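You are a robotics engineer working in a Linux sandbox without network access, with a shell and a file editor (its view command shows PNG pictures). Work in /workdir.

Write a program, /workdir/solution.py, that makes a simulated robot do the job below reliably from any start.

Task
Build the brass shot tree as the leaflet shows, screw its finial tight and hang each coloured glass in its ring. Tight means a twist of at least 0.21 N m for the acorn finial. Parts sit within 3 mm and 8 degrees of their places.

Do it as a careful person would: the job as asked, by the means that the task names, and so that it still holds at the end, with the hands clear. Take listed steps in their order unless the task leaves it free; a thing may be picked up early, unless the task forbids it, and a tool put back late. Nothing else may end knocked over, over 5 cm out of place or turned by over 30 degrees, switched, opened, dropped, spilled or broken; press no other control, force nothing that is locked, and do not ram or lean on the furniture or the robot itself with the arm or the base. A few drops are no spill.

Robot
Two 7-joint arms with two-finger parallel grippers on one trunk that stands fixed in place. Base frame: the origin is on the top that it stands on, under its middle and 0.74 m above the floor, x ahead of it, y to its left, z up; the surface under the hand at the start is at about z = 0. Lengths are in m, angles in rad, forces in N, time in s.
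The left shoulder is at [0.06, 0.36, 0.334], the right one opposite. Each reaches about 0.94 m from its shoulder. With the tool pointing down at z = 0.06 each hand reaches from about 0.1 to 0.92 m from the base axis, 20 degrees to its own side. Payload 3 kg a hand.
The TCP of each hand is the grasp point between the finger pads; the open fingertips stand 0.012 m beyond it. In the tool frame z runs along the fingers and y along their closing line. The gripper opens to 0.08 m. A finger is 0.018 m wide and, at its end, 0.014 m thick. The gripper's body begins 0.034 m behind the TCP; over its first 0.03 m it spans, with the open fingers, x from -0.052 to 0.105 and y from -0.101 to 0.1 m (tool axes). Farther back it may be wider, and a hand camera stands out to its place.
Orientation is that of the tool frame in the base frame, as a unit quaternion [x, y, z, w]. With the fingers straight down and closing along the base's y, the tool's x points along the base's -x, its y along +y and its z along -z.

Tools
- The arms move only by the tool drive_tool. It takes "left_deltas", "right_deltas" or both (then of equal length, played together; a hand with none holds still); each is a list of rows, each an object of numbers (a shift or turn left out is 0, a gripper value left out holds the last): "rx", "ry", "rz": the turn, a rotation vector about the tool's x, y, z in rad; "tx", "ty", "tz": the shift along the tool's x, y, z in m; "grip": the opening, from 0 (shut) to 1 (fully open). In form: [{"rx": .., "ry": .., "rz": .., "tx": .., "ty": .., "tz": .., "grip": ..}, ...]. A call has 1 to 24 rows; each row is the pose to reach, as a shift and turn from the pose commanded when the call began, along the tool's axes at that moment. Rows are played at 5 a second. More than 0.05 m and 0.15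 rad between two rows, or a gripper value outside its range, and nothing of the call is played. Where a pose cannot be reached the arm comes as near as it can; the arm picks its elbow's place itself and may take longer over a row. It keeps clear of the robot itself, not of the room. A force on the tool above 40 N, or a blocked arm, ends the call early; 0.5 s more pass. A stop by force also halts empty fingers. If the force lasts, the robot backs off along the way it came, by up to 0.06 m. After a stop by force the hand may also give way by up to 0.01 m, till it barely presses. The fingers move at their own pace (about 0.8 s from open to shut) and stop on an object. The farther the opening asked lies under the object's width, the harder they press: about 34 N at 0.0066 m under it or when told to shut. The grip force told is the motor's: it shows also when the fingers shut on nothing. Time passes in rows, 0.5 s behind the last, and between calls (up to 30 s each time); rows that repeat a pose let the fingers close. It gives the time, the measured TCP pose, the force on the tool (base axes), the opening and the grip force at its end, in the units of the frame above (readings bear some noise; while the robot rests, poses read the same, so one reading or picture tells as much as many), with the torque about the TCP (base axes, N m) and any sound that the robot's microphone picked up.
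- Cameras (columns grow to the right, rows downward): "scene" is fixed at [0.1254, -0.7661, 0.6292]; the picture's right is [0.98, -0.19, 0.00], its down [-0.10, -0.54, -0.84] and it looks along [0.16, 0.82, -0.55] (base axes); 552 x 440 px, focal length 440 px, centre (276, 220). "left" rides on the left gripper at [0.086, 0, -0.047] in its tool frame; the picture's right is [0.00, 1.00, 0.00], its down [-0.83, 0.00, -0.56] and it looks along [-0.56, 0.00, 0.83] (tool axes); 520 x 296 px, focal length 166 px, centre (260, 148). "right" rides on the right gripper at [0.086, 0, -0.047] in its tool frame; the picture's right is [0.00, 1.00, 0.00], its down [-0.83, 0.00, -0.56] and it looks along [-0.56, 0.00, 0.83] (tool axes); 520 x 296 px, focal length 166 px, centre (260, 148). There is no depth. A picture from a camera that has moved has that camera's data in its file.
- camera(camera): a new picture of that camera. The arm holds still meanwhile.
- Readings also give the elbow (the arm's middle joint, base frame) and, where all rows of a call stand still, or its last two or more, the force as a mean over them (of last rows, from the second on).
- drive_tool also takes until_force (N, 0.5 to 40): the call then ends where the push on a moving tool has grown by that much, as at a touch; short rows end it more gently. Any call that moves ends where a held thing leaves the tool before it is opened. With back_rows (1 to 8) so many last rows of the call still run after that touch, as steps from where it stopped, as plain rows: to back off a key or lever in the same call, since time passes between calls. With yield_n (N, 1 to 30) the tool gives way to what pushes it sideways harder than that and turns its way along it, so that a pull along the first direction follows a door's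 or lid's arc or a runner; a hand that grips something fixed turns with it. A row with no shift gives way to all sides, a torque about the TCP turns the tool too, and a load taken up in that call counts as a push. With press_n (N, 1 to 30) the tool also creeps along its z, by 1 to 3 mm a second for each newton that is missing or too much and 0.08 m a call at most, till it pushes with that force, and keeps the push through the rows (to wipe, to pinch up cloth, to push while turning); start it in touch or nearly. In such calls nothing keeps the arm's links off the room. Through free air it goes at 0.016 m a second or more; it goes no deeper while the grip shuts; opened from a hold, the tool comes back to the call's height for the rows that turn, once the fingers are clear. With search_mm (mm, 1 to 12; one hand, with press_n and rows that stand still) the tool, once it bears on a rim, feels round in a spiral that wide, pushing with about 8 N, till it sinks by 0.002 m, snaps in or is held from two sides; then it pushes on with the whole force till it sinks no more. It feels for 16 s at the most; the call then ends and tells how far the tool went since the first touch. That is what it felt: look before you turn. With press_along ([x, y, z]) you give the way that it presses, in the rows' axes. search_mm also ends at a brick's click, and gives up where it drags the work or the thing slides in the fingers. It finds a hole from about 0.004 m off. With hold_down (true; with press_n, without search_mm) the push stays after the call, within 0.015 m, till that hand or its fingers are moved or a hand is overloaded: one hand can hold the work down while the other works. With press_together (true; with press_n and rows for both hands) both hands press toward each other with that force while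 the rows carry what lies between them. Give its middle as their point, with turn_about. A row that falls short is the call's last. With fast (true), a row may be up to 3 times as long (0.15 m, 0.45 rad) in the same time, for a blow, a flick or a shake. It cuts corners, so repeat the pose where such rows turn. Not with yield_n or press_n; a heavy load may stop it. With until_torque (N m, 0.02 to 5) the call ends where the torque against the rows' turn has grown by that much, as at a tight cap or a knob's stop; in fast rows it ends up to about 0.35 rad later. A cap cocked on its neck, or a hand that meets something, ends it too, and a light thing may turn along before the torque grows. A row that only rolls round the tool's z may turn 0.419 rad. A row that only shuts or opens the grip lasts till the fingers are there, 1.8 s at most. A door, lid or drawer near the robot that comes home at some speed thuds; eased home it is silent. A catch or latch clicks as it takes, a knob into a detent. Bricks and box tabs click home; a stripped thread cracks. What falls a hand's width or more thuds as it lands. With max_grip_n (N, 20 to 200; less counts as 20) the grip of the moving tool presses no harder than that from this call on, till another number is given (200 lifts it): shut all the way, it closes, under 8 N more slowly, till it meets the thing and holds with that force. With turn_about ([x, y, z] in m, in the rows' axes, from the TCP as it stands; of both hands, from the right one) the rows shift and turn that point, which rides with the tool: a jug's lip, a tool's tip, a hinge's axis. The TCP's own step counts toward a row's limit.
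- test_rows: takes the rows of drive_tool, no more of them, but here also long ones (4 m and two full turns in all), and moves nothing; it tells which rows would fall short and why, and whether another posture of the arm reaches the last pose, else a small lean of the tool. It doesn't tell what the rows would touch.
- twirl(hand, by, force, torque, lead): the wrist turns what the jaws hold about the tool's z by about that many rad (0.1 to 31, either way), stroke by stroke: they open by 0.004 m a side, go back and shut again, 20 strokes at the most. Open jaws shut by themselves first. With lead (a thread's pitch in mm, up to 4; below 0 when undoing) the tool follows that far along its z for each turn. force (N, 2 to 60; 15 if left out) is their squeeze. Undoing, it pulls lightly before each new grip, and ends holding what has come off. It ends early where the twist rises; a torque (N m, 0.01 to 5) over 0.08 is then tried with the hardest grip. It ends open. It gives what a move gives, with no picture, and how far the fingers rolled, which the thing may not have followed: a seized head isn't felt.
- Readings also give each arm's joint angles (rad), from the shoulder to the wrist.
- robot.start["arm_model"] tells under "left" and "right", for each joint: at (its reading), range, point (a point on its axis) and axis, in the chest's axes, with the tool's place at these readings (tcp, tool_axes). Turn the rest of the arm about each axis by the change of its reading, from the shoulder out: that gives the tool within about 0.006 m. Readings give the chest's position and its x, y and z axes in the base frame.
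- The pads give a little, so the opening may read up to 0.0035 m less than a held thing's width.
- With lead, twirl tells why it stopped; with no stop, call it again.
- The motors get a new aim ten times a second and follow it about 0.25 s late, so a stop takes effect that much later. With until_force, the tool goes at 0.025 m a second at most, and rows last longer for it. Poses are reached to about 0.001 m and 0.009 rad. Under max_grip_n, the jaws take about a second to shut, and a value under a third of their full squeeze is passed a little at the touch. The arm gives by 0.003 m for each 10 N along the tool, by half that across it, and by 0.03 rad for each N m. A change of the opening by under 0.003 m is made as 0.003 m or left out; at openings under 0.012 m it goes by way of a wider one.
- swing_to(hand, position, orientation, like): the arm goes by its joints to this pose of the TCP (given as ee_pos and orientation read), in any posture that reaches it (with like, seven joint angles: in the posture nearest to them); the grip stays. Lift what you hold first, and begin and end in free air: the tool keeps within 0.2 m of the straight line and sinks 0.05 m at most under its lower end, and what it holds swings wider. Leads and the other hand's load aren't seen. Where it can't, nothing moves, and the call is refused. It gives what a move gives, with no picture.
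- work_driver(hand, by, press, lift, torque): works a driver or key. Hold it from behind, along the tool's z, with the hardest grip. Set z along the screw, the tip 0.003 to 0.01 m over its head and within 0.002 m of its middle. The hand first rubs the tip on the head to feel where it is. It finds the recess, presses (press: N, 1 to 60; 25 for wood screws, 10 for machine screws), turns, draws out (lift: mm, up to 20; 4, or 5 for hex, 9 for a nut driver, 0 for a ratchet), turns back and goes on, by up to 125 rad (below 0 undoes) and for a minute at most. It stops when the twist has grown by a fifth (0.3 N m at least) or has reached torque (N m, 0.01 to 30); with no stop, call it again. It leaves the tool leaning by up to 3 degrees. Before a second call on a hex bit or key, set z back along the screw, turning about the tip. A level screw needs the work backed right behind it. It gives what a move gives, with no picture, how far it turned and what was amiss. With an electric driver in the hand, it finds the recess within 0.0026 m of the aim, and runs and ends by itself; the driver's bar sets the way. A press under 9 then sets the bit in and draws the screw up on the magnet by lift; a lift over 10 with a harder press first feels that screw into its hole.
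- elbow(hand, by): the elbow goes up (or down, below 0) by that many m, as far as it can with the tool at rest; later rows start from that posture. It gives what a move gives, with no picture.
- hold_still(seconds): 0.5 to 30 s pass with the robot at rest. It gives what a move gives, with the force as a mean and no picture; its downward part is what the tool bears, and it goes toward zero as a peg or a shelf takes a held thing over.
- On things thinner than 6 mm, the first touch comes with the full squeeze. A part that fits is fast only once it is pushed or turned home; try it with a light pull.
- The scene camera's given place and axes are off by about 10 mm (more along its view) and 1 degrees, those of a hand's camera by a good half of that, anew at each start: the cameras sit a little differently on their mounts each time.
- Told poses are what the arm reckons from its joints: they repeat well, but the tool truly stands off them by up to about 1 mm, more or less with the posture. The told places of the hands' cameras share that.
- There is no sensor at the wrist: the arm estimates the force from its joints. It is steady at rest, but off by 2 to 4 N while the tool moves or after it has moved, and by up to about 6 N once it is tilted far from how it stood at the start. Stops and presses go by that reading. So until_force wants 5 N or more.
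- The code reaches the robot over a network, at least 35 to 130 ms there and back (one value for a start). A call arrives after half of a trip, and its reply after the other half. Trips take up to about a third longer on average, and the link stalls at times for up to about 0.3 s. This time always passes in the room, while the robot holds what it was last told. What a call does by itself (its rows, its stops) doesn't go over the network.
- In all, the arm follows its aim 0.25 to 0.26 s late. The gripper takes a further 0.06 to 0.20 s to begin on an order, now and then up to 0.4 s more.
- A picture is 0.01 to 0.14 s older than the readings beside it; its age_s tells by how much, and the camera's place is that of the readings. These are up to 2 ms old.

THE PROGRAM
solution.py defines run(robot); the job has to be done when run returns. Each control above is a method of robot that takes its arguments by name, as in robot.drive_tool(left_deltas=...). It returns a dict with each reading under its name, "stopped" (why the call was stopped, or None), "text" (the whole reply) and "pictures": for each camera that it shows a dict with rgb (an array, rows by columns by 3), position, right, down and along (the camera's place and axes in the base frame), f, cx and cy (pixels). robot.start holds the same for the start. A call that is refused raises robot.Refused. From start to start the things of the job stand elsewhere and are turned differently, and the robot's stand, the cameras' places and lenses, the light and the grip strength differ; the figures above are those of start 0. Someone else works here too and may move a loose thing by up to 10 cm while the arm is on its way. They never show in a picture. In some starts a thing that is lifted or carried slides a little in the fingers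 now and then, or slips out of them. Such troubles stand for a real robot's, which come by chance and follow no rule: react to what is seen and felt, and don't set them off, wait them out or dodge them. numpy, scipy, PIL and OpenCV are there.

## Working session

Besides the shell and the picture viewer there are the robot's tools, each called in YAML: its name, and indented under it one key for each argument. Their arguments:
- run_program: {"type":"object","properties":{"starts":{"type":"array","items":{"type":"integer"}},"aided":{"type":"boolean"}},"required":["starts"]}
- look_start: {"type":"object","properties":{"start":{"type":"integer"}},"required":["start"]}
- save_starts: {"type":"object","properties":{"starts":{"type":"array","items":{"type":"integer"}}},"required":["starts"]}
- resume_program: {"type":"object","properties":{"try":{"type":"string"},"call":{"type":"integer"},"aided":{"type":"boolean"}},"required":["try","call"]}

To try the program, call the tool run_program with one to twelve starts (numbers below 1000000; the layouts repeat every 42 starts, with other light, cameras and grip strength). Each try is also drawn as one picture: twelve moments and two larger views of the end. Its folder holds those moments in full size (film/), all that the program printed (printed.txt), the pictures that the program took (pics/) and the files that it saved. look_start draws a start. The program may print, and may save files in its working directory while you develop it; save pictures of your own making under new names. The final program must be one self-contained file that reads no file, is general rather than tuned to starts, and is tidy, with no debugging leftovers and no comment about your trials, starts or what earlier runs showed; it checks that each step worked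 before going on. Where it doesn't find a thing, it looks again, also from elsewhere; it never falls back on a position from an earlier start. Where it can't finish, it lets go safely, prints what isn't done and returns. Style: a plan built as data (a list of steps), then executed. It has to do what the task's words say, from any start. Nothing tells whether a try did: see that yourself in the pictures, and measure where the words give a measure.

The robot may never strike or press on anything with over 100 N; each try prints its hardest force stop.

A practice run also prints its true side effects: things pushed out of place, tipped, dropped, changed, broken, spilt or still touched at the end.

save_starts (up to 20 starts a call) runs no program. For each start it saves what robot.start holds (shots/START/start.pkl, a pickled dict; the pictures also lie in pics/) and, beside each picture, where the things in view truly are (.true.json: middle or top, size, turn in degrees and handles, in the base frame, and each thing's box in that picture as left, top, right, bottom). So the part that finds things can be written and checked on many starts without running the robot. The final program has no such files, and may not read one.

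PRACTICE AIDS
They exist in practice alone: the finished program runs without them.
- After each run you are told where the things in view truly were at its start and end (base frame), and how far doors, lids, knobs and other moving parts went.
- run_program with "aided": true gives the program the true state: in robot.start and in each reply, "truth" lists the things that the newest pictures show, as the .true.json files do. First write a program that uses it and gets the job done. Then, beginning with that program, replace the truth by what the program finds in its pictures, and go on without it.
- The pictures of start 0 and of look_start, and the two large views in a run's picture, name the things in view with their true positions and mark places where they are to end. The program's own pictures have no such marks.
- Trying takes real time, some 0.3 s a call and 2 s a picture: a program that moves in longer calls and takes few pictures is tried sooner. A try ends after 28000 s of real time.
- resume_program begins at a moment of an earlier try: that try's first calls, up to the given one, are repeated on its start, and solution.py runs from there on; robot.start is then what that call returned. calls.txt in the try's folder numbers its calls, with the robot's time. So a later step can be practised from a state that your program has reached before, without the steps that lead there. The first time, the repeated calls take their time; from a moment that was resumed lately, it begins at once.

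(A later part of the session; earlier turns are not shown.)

```bash
cd /workdir/dev; cat src/d_plan.py src/e_hand.py
```

```text
# ------------------------------------------------------- clearance and reach

SAFE_Z = 0.35          # the TCP swings at this height, over all that stands about
TIGHT, ROOMY = 0.005, 0.025
GIVE = 0.003           # of the clearance, where there is no other way
PARING = 0.012         # and of the padding round what stands about, as the last resort
HAND_BOXES = [         # tool frame, lowest and highest corner
    [(-0.024, -0.104, -0.06), (0.024, 0.104, -0.034)], [(-0.033, -0.104, -0.12), (0.033, 0.104, -0.06)],
    [(-0.053, -0.022, -0.09), (0., 0.022, -0.043)], [(0.07, -0.018, -0.085), (0.107, 0.018, -0.045)],
    [(0., -0.012, -0.11), (0.09, 0.012, -0.07)], [(-0.045, -0.045, -0.17), (0.045, 0.045, -0.1)],
    [(0., 0., -0.15), (0.075, 0.08, -0.105)]]


def hand_boxes(gap):
    """With no gap given, the fingers are left out."""
    if gap is None:
        return np.array(HAND_BOXES, np.float32)
    fingers = [[(-0.009, -gap / 2 - 0.015, -0.012), (0.009, gap / 2 + 0.015, 0.012)],
               [(-0.011, -gap / 2 - 0.027, -0.034), (0.011, gap / 2 + 0.027, -0.008)]]
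    return np.array(fingers + HAND_BOXES, np.float32)


@dataclass
class Space:
    """What a hand has to keep clear of: balls, the table and the wall ahead."""
    balls: np.ndarray
    wall: float

    def around(self, points, distance):
        low, high = points.min(0) - distance, points.max(0) + distance
        centre, radius = self.balls[:, :3], self.balls[:, 3:]
        return self.balls[((centre + radius > low) & (centre - radius < high)).all(1)].astype(np.float32)

    def hand_room(self, p, R, gap):
        """Clearance of the hand in each pose; the fingertips may come down to the table."""
        corners = np.array([c for box in hand_boxes(gap)[1:] for c in product(*box.T)])
        corners = corners @ R.transpose(0, 2, 1) + p[:, None]
        return np.min([corners[..., 2].min(1), self.wall - corners[..., 0].max(1), self.ball_room(p, R, gap)], 0)

    def ball_room(self, p, R, gap, rounding=0.):
        """The same from the balls alone; the hand's edges may be taken as rounded."""
        boxes, room = hand_boxes(gap), np.full(len(p), ROOMY)
        bevel = np.minimum(rounding, np.ptp(boxes, axis=1).min(1) / 2)
        low, high = boxes[:, 0] + bevel[:, None], boxes[:, 1] - bevel[:, None]
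        balls = self.around(p - 0.07 * R[:, :, 2], 0.16)
        for start in range(0, len(p) if len(balls) else 0, 256):
            chunk = slice(start, start + 256)
            local = ((balls[:, :3] - p[chunk, None]) @ R[chunk]).astype(np.float32)
            margin = balls[:, 3:] + ROOMY
            within = (local + margin > boxes[:, 0].min(0)) & (local - margin < boxes[:, 1].max(0))
            pose, ball = np.nonzero(within.all(2))
            near = local[pose, ball][:, None]
            outside = np.maximum(np.maximum(low - near, near - high), 0)
            np.minimum.at(room, pose + start, (np.sqrt((outside ** 2).sum(2)) - bevel).min(1) - balls[ball, 3])
        return room

    def load_room(self, p, R, load):
        """Clearance of a held thing, given as points in the tool frame."""
        points = load @ R.transpose(0, 2, 1) + p[:, None]
        balls = self.around(points.reshape(-1, 3), ROOMY)
        room = np.full(len(p), ROOMY)
        for radius in np.unique(balls[:, 3]):
            distance = cKDTree(balls[balls[:, 3] == radius, :3]).query(points, distance_upper_bound=radius + ROOMY)[0]
            room = np.minimum(room, distance.min(1) - radius)
        return room

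    def arm_room(self, chain, q):
        centre, radius = chain.balls(q)[:, chain.SHOULDER_BALLS:], chain.radius[chain.SHOULDER_BALLS:]
        room = np.minimum(centre[..., 2] - radius, self.wall - centre[..., 0] - radius).min(1).clip(None, ROOMY)
        for size in np.unique(self.balls[:, 3]):
            tree = cKDTree(self.balls[self.balls[:, 3] == size, :3])
            distance = tree.query(centre, distance_upper_bound=size + radius.max() + ROOMY)[0]
            room = np.minimum(room, (distance - radius).min(1) - size)
        return room


@dataclass
class Way:
    """A hand's way between the swinging height and a goal, given from the goal outward."""
    goal: Pose
    cost: float = 0.
    gap: float = 0.08              # between the fingers
    out: tuple = ()                # corners on the way out, as shifts from the goal
    drift: float = 0.              # how far ahead it goes as it rises to the swinging height
    load: np.ndarray = None        # points of a held thing, in the tool frame
    note: object = None
    hand: object = None
    posture: np.ndarray = None     # at the entry

    def corners(self):
        poses = [self.goal] + [self.goal.shifted(shift) for shift in self.out]
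        top = max(SAFE_Z, poses[-1].p[2] + 0.01)
        over = poses[-1].at_height(min(top, poses[-1].p[2] + 0.07))
        return poses + [over, over.at_height(top).shifted([self.drift, 0., 0.])]

    def same_as(self, other):
        return (np.allclose(self.goal.p, other.goal.p, atol=0.002) and np.allclose(self.goal.R, other.goal.R, atol=0.03)
                and np.allclose(self.samples(), other.samples(), atol=0.002))

    def samples(self, n=12):
        corners = np.array([pose.p for pose in self.corners()])
        length = np.r_[0, np.cumsum(np.linalg.norm(np.diff(corners, axis=0), axis=1))]
        return np.stack([np.interp(np.linspace(0, 1, n) ** 1.4 * length[-1], length, c) for c in corners.T], 1)


def cost_of(way):
    return way.cost


def crowding(room):
    return np.where(room < TIGHT, np.inf, 12 * (1 - room / ROOMY) ** 2)


def clear_ways(ways, space):
    """Those ways on which the hand touches nothing, with the cost of a tight squeeze added."""
    clear = []
    for gap in {way.gap for way in ways}:
        alike = [way for way in ways if way.gap == gap]
        room = space.hand_room(np.array([w.goal.p for w in alike]), np.array([w.goal.R for w in alike]), gap)
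        for way in compress(alike, room >= TIGHT):
            p = way.samples()
            cost = crowding(space.hand_room(p, np.tile(way.goal.R, (len(p), 1, 1)), gap).min())
            clear += [replace(way, cost=way.cost + cost)] if cost < np.inf else []
    return clear


def reachable_ways(ways, hand, space):
    """Those ways that the arm can follow, each with its best posture and the cost of that added."""
    ways = [way for way in ways if not any(map(way.same_as, hand.refused))]
    if not ways:
        return []
    chain, gap = hand.chain, min(way.gap for way in ways)
    p, R = np.array([way.samples() for way in ways]), np.array([way.goal.R for way in ways])
    q = chain.seeds(p[:, 0], R).reshape(-1, 7)
    index = np.repeat(np.arange(len(ways)), len(q) // len(ways))
    room = Space(hand.bounds, np.inf).ball_room(p.reshape(-1, 3), np.repeat(R, p.shape[1], 0), gap, 0.024)
    cost, doubt = np.zeros(len(q)), crowding(room.reshape(len(ways), -1).min(1))
    space = Space(np.concatenate([space.balls, hand.bounds]), space.wall)
    for snag in hand.snags:
        near = np.linalg.norm(p - snag.p, axis=2).min(1) < 0.05
        doubt += 40 * near / (1 + (np.linalg.norm(rotvec(R @ snag.R.T), axis=1) / rad(20)) ** 2)
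    for k in range(p.shape[1]):
        q, reached = chain.follow(q, p[index, k], R[index], *((3, 1e-4) if k else (22, 2e-3)))
        cost = np.maximum(cost, chain.strain(q) + crowding(space.arm_room(chain, q) - 0.004))
        keep = reached & (cost < 60) & (doubt[index] < np.inf)
        q, index, cost = q[keep], index[keep], cost[keep]
        if not len(q):
            return []
    cost += doubt[index]
    best = [np.where(index == i, cost, np.inf).argmin() for i in np.unique(index)]
    return [replace(ways[index[k]], cost=ways[index[k]].cost + cost[k], hand=hand, posture=q[k]) for k in best]


def load_fits(way, space):
    """Whether a held thing keeps clear of all that it doesn't already lie against at the goal."""
    if way.load is None or not len(way.load):
        return True
    p = way.samples(60)
    against = cKDTree(way.goal.carry(way.load)).query(space.balls[:, :3])[0] < space.balls[:, 3] + 0.007
    rest = Space(space.balls[~against], space.wall)
    return rest.load_room(p, np.repeat(way.goal.R[None], len(p), 0), way.load).min() > 0.004


def best_ways(ways, hands, space, batch=48):
    """Yields the ways that work, roughly the cheapest first."""
    ways = sorted(ways, key=cost_of)
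    found = []
    for start in range(0, len(ways), batch):
        clear = clear_ways(ways[start:start + batch], space)
        for hand in hands:
            found += reachable_ways(clear, hand, space)
        found.sort(key=cost_of)
        bound = ways[start + batch].cost + 3 if start + batch < len(ways) else np.inf
        while found and found[0].cost <= bound:
            way = found.pop(0)
            if load_fits(way, space):
                yield way


def joint_path(postures, step):
    """Postures on the straight ways between some, the first left out."""
    return np.concatenate([np.linspace(a, b, int(np.abs(b - a)[:6].max() / step + abs(b - a)[6] / step / 3) + 2)[1:]
                           for a, b in zip(postures, postures[1:])])


def routes(hand, goal, space):
    """Yields lists of postures over which an arm swings clear of everything, the shorter first."""
    chain, start = hand.chain, hand.read('joint angles')

    def room(q):
        p, R, _ = chain.forward(q)
        free = np.minimum(space.hand_room(p, R, hand.gap), space.arm_room(chain, q))
        if hand.thing:
            free = np.minimum(free, space.load_room(p, R, hand.grip.carry(hand.thing.skin)) - 0.002)
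        return free.min()

    needed = min(0.02, room(np.array([start, goal])) - 0.002)
    scatter = np.random.default_rng(0).normal(size=(240, 7)) * np.linspace(0.1, 0.7, 240)[:, None]
    vias = np.clip((start + goal) / 2 + scatter * [1, 1, 1, 1, 1, 1, 2], chain.low + 0.15, chain.high - 0.15)
    options = [[start, goal]] + [[start, via, goal] for via in vias[chain.forward(vias)[0][:, 2] > SAFE_Z]]
    for postures in options:
        if room(np.array(postures)) >= needed and room(joint_path(postures, 0.06)) >= needed:
            yield joint_path(postures, 1.3)


# --------------------------------------------------------------------- hands

class Hand:
    """One arm: its readings and its moves, in the base frame."""

    def __init__(self, robot, name, readings):
        self.robot, self.name, self.readings = robot, name, readings
        self.chain = Chain(readings['arm_model'][name], np.array(readings['chest position']))
        self.mount = Pose(np.zeros(3))  # how its camera sits off its told place
        self.table_colour = None       # as its camera shows it
        self.thing = None              # what it holds
        self.grip = None               # and the pose of that in the tool frame
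        self.first_grip = None         # and that pose as it was taken
        self.rest = None               # and the thing as it was found
        self.width = 0.                # and the gap at which it is held
        self.caught = False            # and whether it has slipped and just hangs by an edge
        self.bounds = padded(self.chain.shoulder[None], 0.138)    # where the robot won't let it go
        self.trail = []                # the corners by which it has come in under something
        self.snags = []                # poses at which it fell short or met something
        self.refused = []              # ways that the robot could not follow

    def read(self, what):
        return np.array(self.readings[f'{self.name}_{what}'])

    @property
    def pose(self):
        return Pose(self.read('ee_pos'), Rotation.from_quat(self.read('orientation')).as_matrix())

    @property
    def gap(self):
        return float(self.read('finger_gap'))

    def call(self, control, **arguments):
        try:
            reply = getattr(self.robot, control)(**arguments)
        except self.robot.Refused as refusal:
            raise Refusal(f'{control} was refused: {refusal}') from None
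        self.readings.update(reply)
        if self.thing:
            self.thing.pose = self.pose @ self.grip
            if self.gap < 0.45 * self.width or 'left the tool' in (reply.get('stopped') or ''):
                self.slipped()
        return reply

    def hold(self, thing, grip, caught=False):
        self.thing, self.grip, self.first_grip, self.width, self.caught = thing, grip, grip, self.gap, caught

    def close_on(self, thing, gap):
        """Takes hold of a thing between the fingers; if they don't find its width, they open to the gap again."""
        grip = grip_on(thing, self.pose)
        self.jaws(0.)
        width = np.ptp(span(thing, grip))
        if (width - 0.006 if thing.upright else 0.016) < self.gap < width + 0.003:
            self.hold(thing, grip)
        else:
            self.jaws(gap)
        return self.thing is thing

    def slipped(self):
        thing, self.thing = self.thing, None
        self.jaws(0.)
        thing.lost = self.gap < 0.002
        if not thing.lost:
            self.hold(thing, self.grip.shifted(-0.02 * self.pose.R[2]), caught=True)
        raise Trouble(f'the {thing.kind} slipped {"out of" if thing.lost else "in"} the {self.name} hand')

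    def rows(self, poses, gap=None):
        rows = []
        for pose in poses:
            delta = self.pose.inverse() @ pose
            rows.append(dict(zip(('tx', 'ty', 'tz', 'rx', 'ry', 'rz'), map(float, (*delta.p, *rotvec(delta.R))))))
            if gap is not None:
                rows[-1]['grip'] = float(gap / 0.08)
        return {self.name + '_deltas': rows}

    def rehearse(self, way):
        """Asks the robot, at the entry of a way, whether the arm can follow it."""
        poses = [Pose(p, way.goal.R) for p in way.samples(20)[::-1]]
        short = re.search(r'fall short: row (\d+)', self.call('test_rows', **self.rows(poses, way.gap))['text'])
        if short:
            self.snags.append(poses[int(short[1]) - 1])
            raise FellShort(f'the {self.name} arm would fall short')

    def drive(self, *goals, step=0.035, gap=None, rest=0, **options):
        """Goes straight through the goals; tells whether nothing stopped it."""
        poses, height = [self.pose], self.pose.p[2]
        for goal in goals:
            poses += poses[-1].toward(goal, step, 0.12)
        poses = poses[1:] + poses[-1:] * rest
        for start in range(0, len(poses), 24):
            reply = self.call('drive_tool', **self.rows(poses[start:start + 24], gap), **options)
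            if 'blocked' in (reply['stopped'] or '') or ('leant on' in reply['text'] and self.pose.p[2] < height):
                self.snags.append(self.pose)
                raise Trouble(f'the {self.name} arm met something')
            if reply['stopped']:
                return False
            if np.linalg.norm(self.pose.p - poses[start:start + 24][-1].p) > 0.008:
                self.snags.append(self.pose)
                raise FellShort(f'the {self.name} arm fell short')
        return True

    def move(self, *goals, **options):
        if not self.drive(*goals, **options):
            self.snags.append(self.pose)
            raise Trouble(f'the {self.name} hand met something')

    def feel(self, goal, step=0.004):
        """Goes slowly till the goal or a touch that lasts; tells how far short it ended."""
        for force in (6., 7., 8., 8.):
            before = self.pose.p
            if self.drive(goal, step=step, until_force=force):
                break
            if force > 6 and np.linalg.norm(self.pose.p - before) < 0.002:
                break
        return np.linalg.norm(self.pose.p - goal.p)

    def settle(self, goal):
        """Takes out what is left of a move's error."""
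        for _ in range(2):
            error = self.pose.inverse() @ goal
            if np.linalg.norm(error.p) > 0.0004 or np.linalg.norm(rotvec(error.R)) > 0.01:
                self.move(goal)

    def jaws(self, gap):
        self.call('drive_tool', **self.rows([self.pose], gap))

    def twirl(self, by, force, torque, **options):
        """Tells whether the twist rose to the torque."""
        reply = self.call('twirl', hand=self.name, by=by, force=force, torque=torque, **options)
        return 'torque' in (reply['stopped'] or '')

    def release(self):
        self.thing = None
        self.jaws(min(self.gap + 0.018, 0.08))

    def rise(self):
        """Goes up by the way on which it came, as near to the swinging height as it gets."""
        while self.trail:
            self.move(self.trail.pop())
        if self.pose.p[2] < SAFE_Z - 0.01:
            with suppress(FellShort):
                self.move(self.pose.at_height(SAFE_Z))

    def swing(self, pose, posture):
        """Tells whether the arm got there."""
        try:
            reply = self.call('swing_to', hand=self.name, position=pose.p.tolist(), like=posture.tolist(),
                              orientation=Rotation.from_matrix(pose.R).as_quat().tolist())
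        except Refusal:
            return False
        if reply['stopped']:
            raise Trouble(f'the {self.name} arm was stopped in its swing: {reply["stopped"]}')
        return np.linalg.norm(self.pose.p - pose.p) < 0.01

    def travel(self, pose, posture, space):
        """Swings to a pose; where a route is refused, it takes another."""
        for attempt in range(6):
            route = next(islice(routes(self, posture, space), attempt, None), None)
            if route is None:
                break
            poses = [*map(Pose, *self.chain.forward(route)[:2])][:-1] + [pose]
            if all(map(self.swing, poses, route)):
                return
        self.snags.append(pose)
        raise FellShort(f'the {self.name} arm found no way to swing')

    def balls(self):
        """The room that the arm and hand take as they stand."""
        arm = self.chain.bulk(self.read('joint angles'))
        hand = [(0., y, z) for y in np.linspace(-0.08, 0.08, 5) for z in (-0.06, -0.095)]
        hand += [(0.088, 0., -0.065), (-0.025, 0., -0.065), (0., 0., -0.14), (0.04, 0.045, -0.13)]
        fingers = [(0., side * (self.gap / 2 + y), z) for side in (1, -1) for y, z in ((0.007, 0.), (0.013, -0.02))]
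        return np.concatenate([arm, padded(self.pose.carry(np.array(hand)), 0.045),
                               padded(self.pose.carry(np.array(fingers)), 0.017)])
```

```bash
cd /workdir/dev; cat src/g_grasp.py src/h_bench.py
```

```text
# ---------------------------------------------------------- grasps and places

TILTS = rad([0, -12, 12, -24, 24, -36, 36, -48, -62])
YAWS = rad(np.arange(0, 360, 15))


def tip_depth(tilt):
    """How far the fingertips reach under the TCP."""
    return 0.012 * abs(np.cos(tilt)) + 0.009 * abs(np.sin(tilt))


def span(thing, grip):
    """From where to where a thing's round body reaches along the closing line."""
    radius, z = thing.profile.T
    centre, side = grip.p[1] + z * grip.R[1, 2], radius * np.hypot(*grip.R[1, :2])
    return np.array([(centre - side).min(), (centre + side).max()])


def opening(thing, grip):
    return min(0.08, 0.002 * np.round((np.ptp(span(thing, grip)) + 0.018) / 0.002))


def askew(grip):
    return abs(grip.R[1, 2]) > 0.2


def grip_on(thing, tool):
    """A thing's pose in the tool frame, once the fingers have brought it midway between them."""
    grip = tool.inverse() @ thing.pose
    if askew(grip):
        return grip.shifted([0., -span(thing, grip).mean(), 0.])
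    axis = grip.R[:, 2]
    square = turn(np.cross(axis, unit(axis * [1, 0, 1])))
    pivot = grip.p - axis * (axis @ grip.p)
    return Pose(pivot * [1, 0, 1] + square @ (grip.p - pivot), square @ grip.R)


def holds_standing(thing):
    """Yields tool poses on a standing thing, each with its cost and a name for the grip that it gives."""
    for tilt, yaw in product(TILTS, YAWS):
        if thing.kind in REACH:
            skew = abs(wrap(yaw, np.pi))
            astride = skew < rad(35)
            if thing.upside_down and not astride:
                continue
            z = tip_depth(tilt) + (0.003 if astride else 0.0065)
            axes, name = tool_axes(thing.yaw + yaw, tilt), (tilt, yaw)
            cost = 16 * tilt ** 2 + 2 * (not astride) + 3 * (skew < rad(20))
        else:
            z = {'sleeve': 0.043, 'glass': 0.049, 'finial': 0.015}[thing.shape]
            axes, name, cost = tool_axes(yaw, tilt), tilt, 8 * tilt ** 2
        yield Pose(thing.middle + (z - thing.height / 2) * UP, axes), cost, name


def holds_lying(thing, rough):
    """The same on a lying thing. Rough holds only serve to move it: they lie askew to its axis, or the fingertips
    just catch it."""
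    axis, ground = thing.pose.R[:, 2], thing.balls()[:, 2].min().clip(0)
    waists = {'sleeve': (0.023, 0.006, 0.04), 'glass': (0.046, 0.008), 'finial': (0.011, 0.028)}[thing.shape]
    options = [(waists[0], 0.)] + [(waist, 0.007) for waist in waists if rough]
    for yaw, (waist, short) in product(YAWS if rough else YAWS[::12], options):
        skew = abs(wrap(yaw, np.pi))
        if skew > rad(55) and waist != waists[0]:
            continue
        along = np.interp(skew, rad([25, 60]), [waist, thing.height / 2])
        for tilt in TILTS if skew > 0.1 else rad(np.arange(-60, 30, 6)):
            axes = tool_axes(bearing(axis) + yaw, tilt)
            point = thing.pose.p + along * axis - short * axes[:, 2]
            tool = Pose(at_height(point, max(point[2], ground + tip_depth(tilt) + 0.002)), axes)
            cost = 2 * tilt ** 2 + 6 * abs(np.sin(2 * skew)) + 2 * skew + 30 * (short > 0)
            if thing.shape == 'glass' and (skew > 0.1 or axes[:, 2] @ axis > -0.24):
                cost += 15         # this hold can't stand it up
            yield tool, cost, (tilt, yaw, waist, short)


def grasps(thing, rough=False):
    """Ways to take a thing: straight up, or first away to the side on which the hand leans.

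    In rough ways the hand may also stand off its middle, so that one finger pushes it toward the other."""
    ways = []
    for goal, cost, name in holds_lying(thing, rough) if thing.lying else holds_standing(thing):
        grip, lean = grip_on(thing, goal), -at_height(goal.R[:, 2], 0.)
        way = Way(goal, cost, opening(thing, grip), load=grip.carry(thing.skin), note=name)
        wide = replace(way, cost=cost + 23, gap=min(way.gap + 0.024, 0.08))
        alike = [way] + [replace(wide, goal=goal.shifted(side * goal.R[:, 1])) for side in (0.0125, -0.0125) if rough]
        ways += alike
        if np.linalg.norm(lean) > 0.3:
            ways += [replace(way, cost=way.cost + 8, out=(z * UP, z * UP + 0.08 * unit(lean)))
                     for way, z in product(alike, (0.022, 0.006))]
    return with_drift(ways)


def with_drift(ways):
    """Adds, for ways near the robot, ones that keep off its shoulders as they rise."""
    return ways + [replace(way, cost=way.cost + 2, drift=0.1) for way in ways if way.goal.p[0] < 0.32]


def way_down(thing, grip, pose, cost, skin):
    """The way that puts a held thing in a pose."""
    return Way(pose @ grip.inverse(), cost, opening(thing, grip), load=grip.carry(skin), note=pose)


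def spun(pose, angles):
    """A pose turned about the upright through its origin."""
    return [Pose(pose.p, turn(UP * angle) @ pose.R) for angle in angles]


# ------------------------------------------------------------------ the bench

class Bench:
    """The hands, what is known of the things about them, and the ways that follow from it."""

    def __init__(self, robot):
        readings = dict(robot.start)
        self.hands = [Hand(robot, name, readings) for name in HANDS]
        shoulders = [hand.chain.shoulder for hand in self.hands]
        self.trunk = trunk_balls(shoulders)
        self.things, self.stand = [], None
        self.leaflets, self.clutter, self.wall = np.zeros((0, 4)), np.zeros((0, 4)), 0.8
        self.spots = np.zeros((0, 3))          # open table
        self.give, self.paring = 0., 0.        # how much nearer to things than usual the hands may come
        self.berths = {}
        for hand, side in zip(self.hands, (1, -1)):
            pose = Pose(hand.chain.shoulder + [0.2, 0.38 * side, 0.06], tool_axes(side * rad(40)))
            self.berths[hand] = reachable_ways([Way(pose)], hand, Space(self.trunk, self.wall))[0]
        feet = padded(np.concatenate([segment(at_height(p, 0.), at_height(p, 0.14), 0.02) for p in shoulders]), 0.097)
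        for hand, berth in self.berths.items():
            parked = hand.chain.bulk(berth.posture) + [0., 0., 0., 0.006]
            self.other(hand).bounds = np.concatenate([self.other(hand).bounds, feet, parked])

    def other(self, hand):
        return self.hands[hand is self.hands[0]]

    def besides(self, *things):
        """The other things whose places are known."""
        return [thing for thing in self.things if not thing.lost and thing not in things]

    @property
    def tree(self):
        """The stand and what is on it."""
        return [self.stand] + [thing for thing in self.besides(self.stand) if thing.placed]

    def space(self, things, give=0.):
        clutter = self.clutter - [0., 0., 0., self.paring]
        balls = np.concatenate([self.trunk, self.leaflets, clutter, *(thing.balls() for thing in things)])
        return Space(balls - [0., 0., 0., max(give, self.give)], self.wall)

    def swing(self, way):
        hand = way.hand
        hand.rise()
        space = self.space(self.besides(hand.thing))
        space.balls = np.concatenate([space.balls, hand.bounds[:1], self.other(hand).balls()])
        hand.travel(way.corners()[-1], way.posture, space)

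    def park(self, hand):
        if np.linalg.norm(hand.pose.p - self.berths[hand].corners()[-1].p) > 0.02:
            self.swing(self.berths[hand])

    def enter(self, plan):
        """Brings a hand, with the other one aside, to the entry of the way that plan() gives; tells that way.

        Where the robot can't follow a way, it plans again."""
        for way in islice(iter(plan, None), 10):
            with suppress(FellShort):
                self.park(self.other(way.hand))
                self.swing(way)
                if way.goal.p[2] < SAFE_Z - 0.02:
                    way.hand.rehearse(way)
                return way
            way.hand.refused.append(way)
        return None

    def best(self, ways, things, hands=None):
        return next(best_ways(ways, self.hands if hands is None else hands, self.space(things)), None)

    def workable(self, thing, things, put, rough=False):
        """Yields ways to take a thing, among others, for whose grip put() has a way on; with the cost of both."""
        onward = {}
        for way in best_ways(grasps(thing, rough), self.hands, self.space(things)):
            key = (way.hand, way.note)
            if key not in onward:
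                onward[key] = put(way.hand, grip_on(thing, way.goal))
            if onward[key]:
                yield way, way.cost + onward[key].cost
            if len(onward) > (8 if any(way and way.cost < 30 for way in onward.values()) else 40):
                return

    def choose(self, thing, put, rough):
        best, least = None, np.inf
        for way, cost in self.workable(thing, self.besides(thing), put, rough):
            if cost < least:
                best, least = way, cost
            if way.cost + 2 > least:
                break
        return best

    def blockers(self, thing, put, rough):
        """The fewest loose things that have to go before a thing can be taken."""
        spaces = {other: Space(other.balls(), np.inf) for other in self.besides(thing) if other.loose}
        ways = islice(self.workable(thing, self.besides(thing, *spaces), put, rough), 60)

        def hindering(way):
            return [other for other, room in spaces.items() if not (clear_ways([way], room) and load_fits(way, room))]

        return min((hindering(way) for way, _ in ways), key=len, default=[])

    def tree_passes(self, shift, space):
        """Whether the tree can slide by a shift, over open table and no nearer to things than is safe."""
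        path, skin = segment(0 * shift, shift), np.concatenate([part.balls()[:, :3] for part in self.tree])
        room = space.load_room(path, np.tile(np.eye(3), (len(path), 1, 1)), skin)
        rim = circle(DISC_RADIUS) + self.stand.pose.p + shift
        on_table = cKDTree(np.concatenate([self.spots, skin])[:, :2]).query(rim[:, :2])[0].max() < 0.045
        return on_table and room.min() > min(room[0] - 0.002, 0.006)

    def way_to_slide(self, arm, shift):
        """A way to take the tree by an arm: by a ring's far wall or by the glass in it, with the fingers in line."""
        reach = REACH[arm.kind]
        for side in (1, -1):
            ring = arm.pose.carry(np.array([side * reach, 0., 0.]))
            glass = [part for part in self.tree if apart(part.pose.p, ring) < 0.01]
            x, z, gap = (reach, 0.02, 0.066) if glass else (reach + (RING_IN + RING_OUT) / 2, 0.006, 0.02)
            ways = [Way(arm.pose @ Pose(np.array([side * x, 0., z]), tool_axes(yaw, tilt)), 8 * tilt ** 2, gap)
                    for yaw, tilt in product(rad([90, -90] + [65, -65, 115, -115] * len(glass)), TILTS[:5])]
            others = self.besides(arm, *glass)
            for way in best_ways(ways, self.hands, self.space(others)):
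                there = replace(way, goal=way.goal.shifted(shift))
                if self.best([there], [other for other in others if not other.placed], [way.hand]):
                    return way
        return None

    def way_on(self, step, thing, things, hand, grip, give=0.):
        """The best way to bring a held thing to its place on the tree; its note is the thing's pose at the end."""
        place, skin, space = step.place(things), thing.skin, self.space(things, give)
        if step.action == 'hang':
            if not rad(-54) < np.arctan2(-grip.R[0, 2], -grip.R[2, 2]) < rad(45):    # the camera has to see the ring
                return None
            lifts, skin = [0.005], skin[skin[:, 2] > GLASS_STEP]
        else:
            post = next(other for other in things if other.kind == 'stand')
            space.balls = space.balls[apart(space.balls, place.p) > 0.012]
            skin = skin[np.hypot(skin[:, 0], skin[:, 1]) > 0.02]
            lifts, tool = np.arange(0.001, max(HEX_TOP - 0.008 - place.p[2], 0.0025), 0.001), place @ grip.inverse()
            p, R = tool.p + np.outer(lifts, UP), np.tile(tool.R, (len(lifts), 1, 1))
            room = Space(post.balls(), np.inf).hand_room(p, R, None)
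            lifts = lifts[np.minimum.accumulate(room[::-1])[::-1] >= TIGHT][:41:20]
        poses = spun(place, (0., np.pi) if thing.kind in REACH else YAWS)
        ways = [way_down(thing, grip, pose.shifted(lift * UP), 5. * k, skin)
                for (k, lift), pose in product(enumerate(lifts), poses)]
        return next(best_ways(with_drift(ways), [hand], space), None)

    def way_aside(self, thing, rest, hand, grip):
        """The best way to put a held thing down on open table: upright if it can be, else as it lay or hangs."""
        others = self.besides(thing)
        space, spots = self.space(others), self.spots
        low = space.balls[space.balls[:, 2] < 0.15]
        room = np.min([cKDTree(low[low[:, 3] == size, :2]).query(spots[:, :2])[0] - size
                       for size in np.unique(low[:, 3])], 0)
        from_post = apart(spots, self.stand.pose.p)
        cost = (200 * (0.1 - room).clip(0) + 300 * (0.25 - from_post).clip(0) + 15 * from_post
                + 40 * abs(spots[:, 0] - 0.38) + 99 * (apart(spots, rest.middle) < 0.03))
        for other in others:
            if other.lying:
                cost += 200 * (0.14 - apart(spots, other.middle)).clip(0)
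        dangling = Pose(np.zeros(3), tool_axes(0.)) @ grip
        attitudes = [(dangling.shifted(UP * max(0.012, -dangling.carry(thing.skin)[:, 2].min())), 120.)]
        if rest.upright or (rest.lying and thing.shape != 'finial' and not askew(grip)):
            attitudes.append((Pose(np.zeros(3)), 0.))
        if rest.lying:
            attitudes.append((Pose(resting(thing, UP, REST_TILTS[thing.shape][1]).p * UP, rest.pose.R), 40.))
        if rest.upside_down:
            attitudes.append((resting(thing, UP, np.pi), 0.))
        # on its side, it is best taken again with its top toward the middle of the table
        options = [(pose, cost[k] + extra + 6 * pose.R[1, 2] * np.sign(spots[k, 1]))
                   for k in np.argsort(cost)[:90:3] for attitude, extra in attitudes
                   for pose in spun(attitude.shifted(spots[k] * [1, 1, 0]), YAWS[::2])]
        p, R = np.array([pose.p for pose, _ in options]), np.array([pose.R for pose, _ in options])
        overhang = cKDTree(spots[:, :2]).query((thing.skin @ R.transpose(0, 2, 1) + p[:, None])[..., :2])[0].max(1)
        options = list(compress(options, (overhang < 0.045) & (space.load_room(p, R, thing.skin) > 0.012)))
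        ways = [way_down(thing, grip, pose, cost, thing.skin) for pose, cost in options + [(rest.pose, 90.)]]
        ways = [way for way in ways if way.goal.p[2] > tip_depth(np.arccos(way.goal.R[2, 2].clip(-1, 1))) - 0.002]
        return next(best_ways(ways, [hand], space), None)
```

```bash
cd /workdir/dev; cat src/j_job.py
```

```text
# -------------------------------------------------------------------- the job

@dataclass(frozen=True)
class Step:
    action: str                    # the method of Job that does it
    kind: str = ''                 # the part
    on: str = 'stand'              # what carries it, and the part's place in the frame of that
    x: float = 0.
    z: float = 0.
    degrees: float = 0.

    def __str__(self):
        return f'{self.action} the {self.kind or "parts"}'

    def place(self, things):
        base = next(thing for thing in things if thing.kind == self.on)
        point = base.pose.carry(np.array([self.x, 0., self.z]))
        return standing(point, base.yaw + rad(self.degrees), point[2])


PLAN = [
    Step('find'),
    Step('lay_out'),
    Step('thread', 'long arm', z=0.058),
    Step('true_up', 'long arm'),
    Step('thread', 'sleeve', z=0.076),
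    Step('thread', 'medium arm', z=0.122, degrees=60),
    Step('true_up', 'medium arm'),
    Step('thread', 'sleeve', z=0.140),
    Step('thread', 'short arm', z=0.186, degrees=120),
    Step('true_up', 'short arm'),
    Step('set_on', 'finial', on='short arm', z=0.0255),
    Step('look_over', 'arms'),
    *(Step('true_up', arm) for arm in REACH),
    Step('tighten', 'finial', z=0.204),
    *(Step('hang', colour, on=arm, x=side * REACH[arm], z=PLATE - GLASS_STEP)
      for colour, arm in zip(COLOURS, REACH) for side in (1, -1)),
    Step('inspect'),
]
MOUNTS = [step for step in PLAN if step.action in ('thread', 'set_on', 'hang')]
TRIES = 12
EASY, HOPELESS = 22, 500                        # costs of ways
SHIFTS = (0.044, 0.07, 0.1)                     # by which the tree may slide off a thing that has rolled under it
MEETING = np.array([0.42, 0., 0.41])            # where one hand passes a thing to the other
TWISTS = rad([0, 4, -4, 8, -8, 13, -13])        # tried in turn where a hub doesn't take the hexagon
PROBES = np.array([(0, 0), (1, 0), (-1, 0), (0, 1), (0, -1), (1.7, 0), (-1.7, 0)])    # where a part misses its mouth
SLACK = {'hub': 0.0015, 'sleeve': 0.002, 'finial': 0.0015, 'glass': 0.003}            # the unit of these
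TORQUES = (0.3, 0.3, 0.3, 0.28, 0.26, 0.25)     # N m for the finial, call by call: the fingers may slip at the first
PROOF, PITCH = 0.24, 1.25                       # N m that it has to bear at the end; mm a turn


class Job:
    def __init__(self, robot):
        self.bench = Bench(robot)
        self.eyes = Eyes(self.bench)
        self.parts = {}            # the thing that each step has used
        self.attempt = 0

    def carry_out(self, step):
        met = []
        for self.attempt in range(TRIES):
            self.bench.give, self.bench.paring = GIVE * (self.attempt > 1), PARING * (self.attempt > 3)
            try:
                self.recover()
                return getattr(self, step.action)(step)
            except Trouble as trouble:
                print(f'{step}: {trouble}')
                if str(trouble) in met:        # the same again: next time the hands are to come another way
                    for hand in self.bench.hands:
                        hand.snags.append(hand.pose)
                met.append(str(trouble))
        raise Trouble(f'could not {step}')

    def recover(self):
        for hand in self.bench.hands:
            hand.rise()
        for hand in self.bench.hands:
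            if hand.thing and hand.caught:
                self.put_aside(hand)
        for thing in self.bench.things:
            if thing.lost:
                self.eyes.search(thing)

    def let_go(self):
        """Puts down what is held and takes the hands clear."""
        for hand in self.bench.hands:
            for move in [self.put_aside] * 2 + [self.bench.park] * 2:
                try:
                    if hand.thing or move == self.bench.park:
                        move(hand)
                except Trouble as trouble:
                    print(f'letting go: {trouble}')

    # making room

    def find(self, step):
        self.eyes.survey(stray=float(self.attempt > 0))

    def stages(self, tree):
        """Yields each step still to be done, with the tree as it will then be."""
        for step in MOUNTS:
            if step not in self.parts or not self.parts[step].placed:
                yield step, tree
                tree = tree + [Thing(step.kind, step.place(tree))]

    def spares(self):
        """The loose things, in the order in which they are used: the nearest to the post first."""
        loose = [thing for thing in self.bench.besides(*(hand.thing for hand in self.bench.hands)) if thing.loose]
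        return sorted(loose, key=lambda thing: apart(thing.middle, self.bench.stand.pose.p))

    def in_the_way(self, built):
        """The loose things that the growing tree would touch or shut in."""
        spares, found = self.spares(), []
        for count, (step, tree) in enumerate(self.stages(built)):
            thing = next(thing for thing in spares if thing.kind == step.kind)
            spares.remove(thing)
            coming = [part for part in tree if not part.placed]
            near = apart(thing.middle, built[0].pose.p) < 0.25 + REACH.get(thing.kind, 0.15 * thing.lying)
            if count and coming and near:
                skin = cKDTree(np.concatenate([part.balls() for part in coming])[:, :3])
                way = self.bench.best([way for way in grasps(thing, rough=True) if way.cost < EASY], tree)
                if skin.query(thing.balls()[:, :3])[0].min() < 0.016 or not way or way.cost > EASY:
                    found.append(thing)
        return found

    def effort(self, built):
        """How hard the rest of the job is on a tree that stands so; HOPELESS for each part that can't be put on."""
        bench, total = self.bench, 30 * len(self.in_the_way(built))
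        for step, tree in self.stages(built):
            thing = Thing(step.kind, step.place(tree))
            if bench.space([]).load_room(thing.pose.p[None], thing.pose.R[None], thing.skin)[0] < 0.008:
                total += 2 * HOPELESS
            if thing.shape in ('hub', 'glass'):
                usual = sorted({way.note: way for way in grasps(thing) if not way.out}.values(), key=cost_of)[:12]
                ways = ((grasp, bench.way_on(step, thing, tree, hand, grip_on(thing, grasp.goal)))
                        for grasp in usual for hand in bench.hands)
                total += min(islice((grasp.cost + way.cost for grasp, way in ways if way), 2), default=HOPELESS)
        return total

    def lay_out(self, step):
        """Chooses along which corners of the post's hexagon the long arm is to lie."""
        stand = self.bench.stand
        stand.pose = min(spun(stand.pose, rad([0, 60, 120])), key=lambda pose: self.effort([replace(stand, pose=pose)]))

    def shift_off(self, thing):
        """The long arm and a shift along it that frees a thing under the tree and leaves room for the rest."""
        bench = self.bench
        arms = [part for part in bench.tree if part.kind == 'long arm']
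        bearable = self.effort(bench.tree) + HOPELESS / 2
        for arm, distance, side in product(arms, SHIFTS, (1, -1)):
            shift = side * distance * heading(arm.yaw)
            moved = [replace(part, pose=part.pose.shifted(shift)) for part in bench.tree]
            way = bench.tree_passes(shift, bench.space([thing])) and bench.best(grasps(thing, rough=True), moved)
            if way and way.cost < 45 and self.effort(moved) < bearable:
                return arm, shift
        thing.lost = True          # it may have been mistaken
        raise Trouble(f'there is no way to take the {thing.kind}')

    def shift_tree(self, thing, depth):
        """Slides the tree off a thing that has rolled under it, unless something has to make room first."""
        bench, (arm, shift) = self.bench, self.shift_off(thing)
        for other in self.spares():
            if not bench.tree_passes(shift, Space(other.balls(), np.inf)):
                return self.set_aside(other, depth)
        tree, way = bench.tree, self.reach_ring(arm, lambda: bench.way_to_slide(arm, shift))
        hand, bench.stand.lost = way.hand, True
        try:
            hand.jaws(0.)
            hand.move(hand.pose.shifted(shift), step=0.004)
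        finally:
            hand.jaws(way.gap)
        for part in tree:
            part.pose = part.pose.shifted(shift)
        return self.recover()

    def reach_ring(self, arm, plan):
        """Brings open fingers down to a ring of an arm on the tree, on the way that plan() gives; tells that way."""
        way = self.bench.enter(plan)
        if not way:
            raise Trouble(f'no hand reaches a ring of the {arm.kind}')
        hand, hold = way.hand, arm.pose.inverse() @ way.goal
        hand.jaws(way.gap)
        hand.move(way.goal.shifted(0.06 * UP))
        arm.lost = not self.eyes.confirm(arm, [self.eyes.look(hand)])
        if arm.lost or hand.feel(arm.pose @ hold) > 0.004:
            raise Trouble(f'the ring of the {arm.kind} is not where it was')
        return way

    def set_aside(self, thing, depth=0):
        rest = replace(thing)
        hand = self.take(thing, lambda hand, grip: self.bench.way_aside(thing, rest, hand, grip), depth + 1)
        self.put_aside(self.turn_over(hand) if rest.upside_down else hand)

    def turn_over(self, giver):
        """Passes a thing that is held by its underside to the other hand, whose fingers cross the giver's."""
        bench, thing, taker = self.bench, giver.thing, self.bench.other(giver)
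        across = unit(taker.chain.shoulder - giver.chain.shoulder)
        level = Pose(MEETING, turn(np.cross(UP, across) * np.pi / 2))
        offers = [way_down(thing, giver.grip, level @ standing(UP, roll), 0., thing.skin) for roll in YAWS]
        if not bench.enter(lambda: bench.best(offers, bench.besides(thing), [giver])):
            raise Trouble(f'the {thing.kind} cannot be held out')
        self.eyes.check_grip(self.eyes.look(giver))
        holds = [thing.pose @ hold for hold, _, _ in holds_standing(Thing(thing.kind, standing(UP)))]
        ways = [Way(hold, gap=opening(thing, grip_on(thing, hold)), out=(0.09 * across,)) for hold in holds
                if hold.R[:, 2] @ thing.pose.R[:, 2] < -0.99 and abs(hold.R[:, 1] @ giver.pose.R[:, 1]) < 0.15]
        way = bench.best(ways, bench.besides(thing), [taker])
        if not way:
            raise Trouble(f'the {thing.kind} cannot be taken over')
        bench.swing(way)
        taker.jaws(way.gap)
        taker.trail = [taker.pose]
        taker.move(way.goal.shifted(0.03 * across))
        if taker.feel(way.goal) > 0.004 or not taker.close_on(thing, way.gap):
            raise Trouble(f'the {taker.name} hand did not get hold of the {thing.kind}')
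        taker.rest = replace(thing, pose=standing(giver.rest.middle, giver.rest.yaw))
        giver.release()
        giver.move(giver.pose.shifted(-0.06 * across), step=0.015)
        taker.rise()
        return taker

    def put_aside(self, hand):
        thing = hand.thing
        way = self.bench.enter(lambda: self.bench.way_aside(thing, hand.rest, hand, hand.grip))
        if not way:
            raise Trouble(f'there is no room to put the {thing.kind} down')
        view = self.eyes.look(hand)
        if not (hand.caught or askew(hand.grip)):
            self.eyes.check_grip(view)
        self.eyes.check_neighbours(view, way.note.p)
        goal = way.note @ hand.grip.inverse()
        if np.linalg.norm(rotvec(way.goal.R.T @ goal.R)) > rad(8):    # only the planned way is known to be clear
            goal = way.goal
        hand.move(goal.shifted(0.025 * UP))
        hand.feel(goal, step=0.002)
        hand.release()
        thing.pose, thing.lost = way.note, True
        hand.move(goal.shifted(0.07 * UP), step=0.025)
        if not hand.caught and way.cost < 120:
            self.eyes.confirm(thing, [self.eyes.look(hand)])
        self.recover()

    # taking a part

    def take(self, thing, put, depth=0):
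        """Picks a thing up so that put() has a way on; first moves it or its neighbours if need be."""
        bench = self.bench
        for _ in range(4):
            way = bench.enter(lambda: bench.choose(thing, put, rough=depth > 0))
            if way:
                self.grasp(thing, way)
                return way.hand
            blockers = bench.blockers(thing, put, rough=depth > 0)
            if depth == 0 and not 0 < len(blockers) < 3:
                blockers = [thing]
            if depth > 2 or not (blockers or bench.give):
                break
            if not blockers:
                self.shift_tree(thing, depth)
            for other in blockers:
                self.set_aside(other, depth)
        raise Trouble(f'there is no way to take the {thing.kind}')

    def grasp(self, thing, way):
        hand, eyes = way.hand, self.eyes
        hold = thing.pose.inverse() @ way.goal

        def aim(view):
            if len(view.edges(thing, self.bench.besides(thing))[0]) > 30 and not eyes.confirm(thing, [view]):
                thing.lost = True
                raise Trouble(f'the {thing.kind} is not where it was')
            return thing.pose @ hold

        *corners, over, entry = way.corners()
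        hand.jaws(way.gap)
        hand.trail = [entry]
        (hand.feel if self.bench.paring else hand.move)(over)
        view = eyes.look(hand)
        goal = aim(view)
        eyes.check_neighbours(view, thing.middle)
        if any(other.lost for other in self.bench.things):
            raise Trouble('a neighbour has been moved')
        for corner in corners[::-1]:
            hand.trail.append(hand.pose)
            if hand.feel(goal.shifted(corner.p - way.goal.p), step=0.005) > 0.004:
                hand.snags.append(hand.pose)
                thing.lost = True
                raise Trouble(f'the hand met something on its way to the {thing.kind}')
        hand.settle(aim(eyes.look(hand)))
        hand.rest = replace(thing)
        if not hand.close_on(thing, way.gap):
            thing.lost = True
            raise Trouble(f'the fingers did not close on the {thing.kind}')
        if not way.out:
            hand.move(hand.pose.shifted(0.02 * UP), step=0.011)
        hand.rise()

    # putting it on the tree

    def fetch(self, step):
        """A hand with a step's part in it."""
        bench = self.bench
        for hand in bench.hands:
            if hand.thing is self.parts.get(step, hand):
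                return hand
            if hand.thing:
                self.put_aside(hand)
        for thing in self.in_the_way(bench.tree):
            self.set_aside(thing)
        thing = self.parts[step] = next(thing for thing in self.spares() if thing.kind == step.kind)
        return self.take(thing, lambda hand, grip: bench.way_on(step, thing, bench.besides(thing), hand, grip))

    def bring(self, step, hand):
        """Swings a held part over its place; plans again where it has slid in the fingers."""
        bench, thing = self.bench, hand.thing
        for _ in range(3):
            planned = hand.grip
            plan = partial(bench.way_on, step, thing, bench.besides(thing), hand, planned)
            way = bench.enter(lambda: plan() or plan(GIVE))
            if not way:
                break
            view = self.eyes.look(hand)
            self.eyes.sight(step, view)
            if not self.eyes.check_grip(view):
                break
            slide = planned.inverse() @ hand.grip
            if np.linalg.norm(slide.p) < 0.004 and np.linalg.norm(rotvec(slide.R)) < rad(5):
                return way
        self.put_aside(hand)
        raise Trouble(f'the {thing.kind} sat badly in the fingers')

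    def line_up(self, step, hand, pose, twist, probe):
        """Brings a held part in line with its place as that is seen, a little above its mouth."""
        offset = hand.pose.R[:, 1] * probe[1] + np.cross(hand.pose.R[:, 1], UP) * probe[0]
        for _ in range(4):
            hand.move(pose @ hand.grip.inverse())
            view = self.eyes.look(hand)
            place = self.eyes.sight(step, view)
            self.eyes.check_grip(view)
            yaw = bearing(pose.R[:, 0])
            if step.kind in REACH:
                yaw += wrap(bearing(place.R[:, 0]) + twist - yaw, np.pi)
            pose = standing(place.p + offset, yaw, pose.p[2])
            error = pose.inverse() @ hand.thing.pose
            if apart(error.p, UP) < 0.003 and np.linalg.norm(rotvec(error.R)) < rad(4):
                break
        hand.settle(pose @ hand.grip.inverse())
        return pose

    def insert(self, step, hand, end, mouth, enough):
        """Lowers a held part toward a pose till it is deep enough; where it catches, it tries a little off."""
        thing, pose, twists, probes = hand.thing, end.at_height(mouth + 0.012), list(TWISTS), list(PROBES)
        shallow, highest = thing.kind == 'finial', 0.
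        if shallow:                # it sinks so little that a touch well off the middle has to tell the stud's height
            probes.insert(0, np.array([0, 4]))
        while twists and probes:
            pose = self.line_up(step, hand, pose, twists[0], probes[0] * SLACK[thing.shape])
            hand.feel(pose.at_height(mouth + 0.003) @ hand.grip.inverse())
            hand.feel(pose.at_height(end.p[2]) @ hand.grip.inverse(), step=0.0025)
            if thing.pose.p[2] < max(enough, end.p[2] + 0.0015) and (not shallow or hand.pose.p[2] < highest - 0.003):
                return
            highest = max(highest, hand.pose.p[2])
            (twists if step.kind in REACH and thing.pose.p[2] < HEX_TOP + 0.002 else probes).pop(0)
            hand.move(hand.pose.shifted((pose.p[2] - thing.pose.p[2]) * UP), step=0.01)
        raise Trouble(f'the {thing.kind} does not go on')

    def mount(self, step, mouth, enough, push=0.):
        """Puts a step's part in its place, unless it is there."""
        if step in self.parts and self.parts[step].placed:
            return
        hand = self.fetch(step)
        thing, way = hand.thing, self.bring(step, hand)
        try:
            self.insert(step, hand, way.note.shifted(-push * UP), mouth, enough)
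            hand.release()
        finally:
            if not hand.thing:
                place = step.place(self.bench.things)
                thing.pose = place if step.kind in REACH else Pose(place.p)
                thing.placed = thing.lost = True
        hand.move(hand.pose.shifted(0.045 * UP), step=0.015)
        if not self.eyes.confirm(thing, [self.eyes.look(hand)], ON_TREE):
            raise Trouble(f'the {thing.kind} is not seen in its place')

    def thread(self, step):
        self.mount(step, STUD_TOP, HEX_TOP - 0.006)

    def look_over(self, step):
        """Measures the arms anew; as far as most of them have turned alike, the stand has turned."""
        stand, arms = self.bench.stand, [part for part in self.bench.tree if part.kind in REACH]
        before, views = np.array([arm.yaw for arm in arms]), self.eyes.look_round(stand.pose.p)
        stand.lost = not all(self.eyes.confirm(arm, views) for arm in arms)
        if stand.lost:
            raise Trouble('the tree is not where it was')
        stand.pose = spun(stand.pose, [np.median(wrap([arm.yaw for arm in arms] - before))])[0]

    def true_up(self, step):
        """Turns an arm that sits askew on the hexagon into line, by one of its rings."""
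        bench, mount = self.bench, next(mount for mount in MOUNTS if mount.kind == step.kind)
        self.thread(mount)
        arm, nominal = self.parts[mount], bearing(mount.place(bench.things).R[:, 0])
        if abs(wrap(nominal - arm.yaw, np.pi)) < rad(4 + self.attempt):
            return
        ways = [Way(arm.pose @ Pose(np.array([side * REACH[arm.kind], 0., 0.006]), tool_axes(yaw, tilt)), 8 * tilt ** 2)
                for side, yaw, tilt in product((1, -1), (0., np.pi), TILTS)]
        hand = self.reach_ring(arm, lambda: bench.best(ways, bench.besides(arm))).hand
        hold = arm.pose.inverse() @ hand.pose
        hand.jaws(2 * RING_OUT + 0.002)
        arm.pose = spun(arm.pose, [wrap(nominal - arm.yaw, np.pi)])[0]
        hand.feel(arm.pose @ hold, step=0.003)
        hand.jaws(0.07)
        hand.move(hand.pose.shifted(0.06 * UP), step=0.02)
        arm.lost = not self.eyes.confirm(arm, [self.eyes.look(hand)])
        if arm.lost or abs(wrap(nominal - arm.yaw, np.pi)) > rad(4):
            raise Trouble(f'the {arm.kind} still sits askew')

    def set_on(self, step):
        self.mount(step, STUD_TOP - 0.002, STUD_TOP - 0.001, push=0.004)

    def hang(self, step):
        height = step.place(self.bench.things).p[2]
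        self.mount(step, height + GLASS_STEP, height + 0.01)

    def tighten(self, step):
        bench = self.bench
        cap = next(mount for mount in MOUNTS if mount.kind == step.kind)
        self.set_on(cap)
        finial = self.parts[cap]
        top = at_height(bench.stand.pose.p, finial.pose.p[2] + 0.015)
        way = bench.enter(lambda: bench.best([Way(Pose(top, tool_axes(yaw)), gap=0.046) for yaw in YAWS], []))
        if not way:
            raise Trouble('no hand reaches the finial')
        hand = way.hand
        hand.jaws(way.gap)
        hand.move(way.goal.shifted(0.03 * UP))
        if not self.eyes.confirm(finial, [self.eyes.look(hand)], ON_TREE):
            finial.lost = True
            raise Trouble('the finial is not on the post')
        goal = Pose(at_height(finial.pose.p, max(top[2], step.z + 0.015)), way.goal.R)
        hand.feel(goal)
        hand.settle(goal)
        try:
            for torque in TORQUES:
                if hand.twirl(31., 15., torque, lead=PITCH):
                    break
                if hand.pose.p[2] < step.z + 0.0135:
                    hand.move(hand.pose.at_height(step.z + 0.016))
            tight = hand.twirl(3., 30., PROOF)
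        finally:
            hand.jaws(way.gap)
        hand.move(hand.pose.shifted(0.025 * UP))
        finial.pose = step.place(bench.things)
        if not self.eyes.confirm(finial, [self.eyes.look(hand)], ON_TREE) or finial.pose.p[2] > step.z + 0.003:
            raise Trouble('the finial is not down')
        if not tight:
            raise Trouble('the finial is not tight')

    def inspect(self, step):
        """Looks the tree over; a glass that isn't in its ring is hung again."""
        for mount in MOUNTS:
            getattr(self, mount.action)(mount)
        views = self.eyes.look_round(self.bench.stand.pose.p, 4)
        for thing in self.parts.values():
            thing.lost = thing.shape == 'glass' and not self.eyes.confirm(thing, views, ON_TREE)
        if any(thing.lost for thing in self.parts.values()):
            raise Trouble('a glass is not seen in its ring')


def run(robot):
    job, steps = Job(robot), list(PLAN)
    try:
        while steps:
            job.carry_out(steps[0])
            steps.pop(0)
    except Trouble as trouble:
        print(f'Stopped: {trouble}. Not done: {", ".join(map(str, steps))}.')
    finally:
        job.let_go()
    if not steps:
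        print('The tree is built, its finial is tight and the six glasses hang in their rings.')
```

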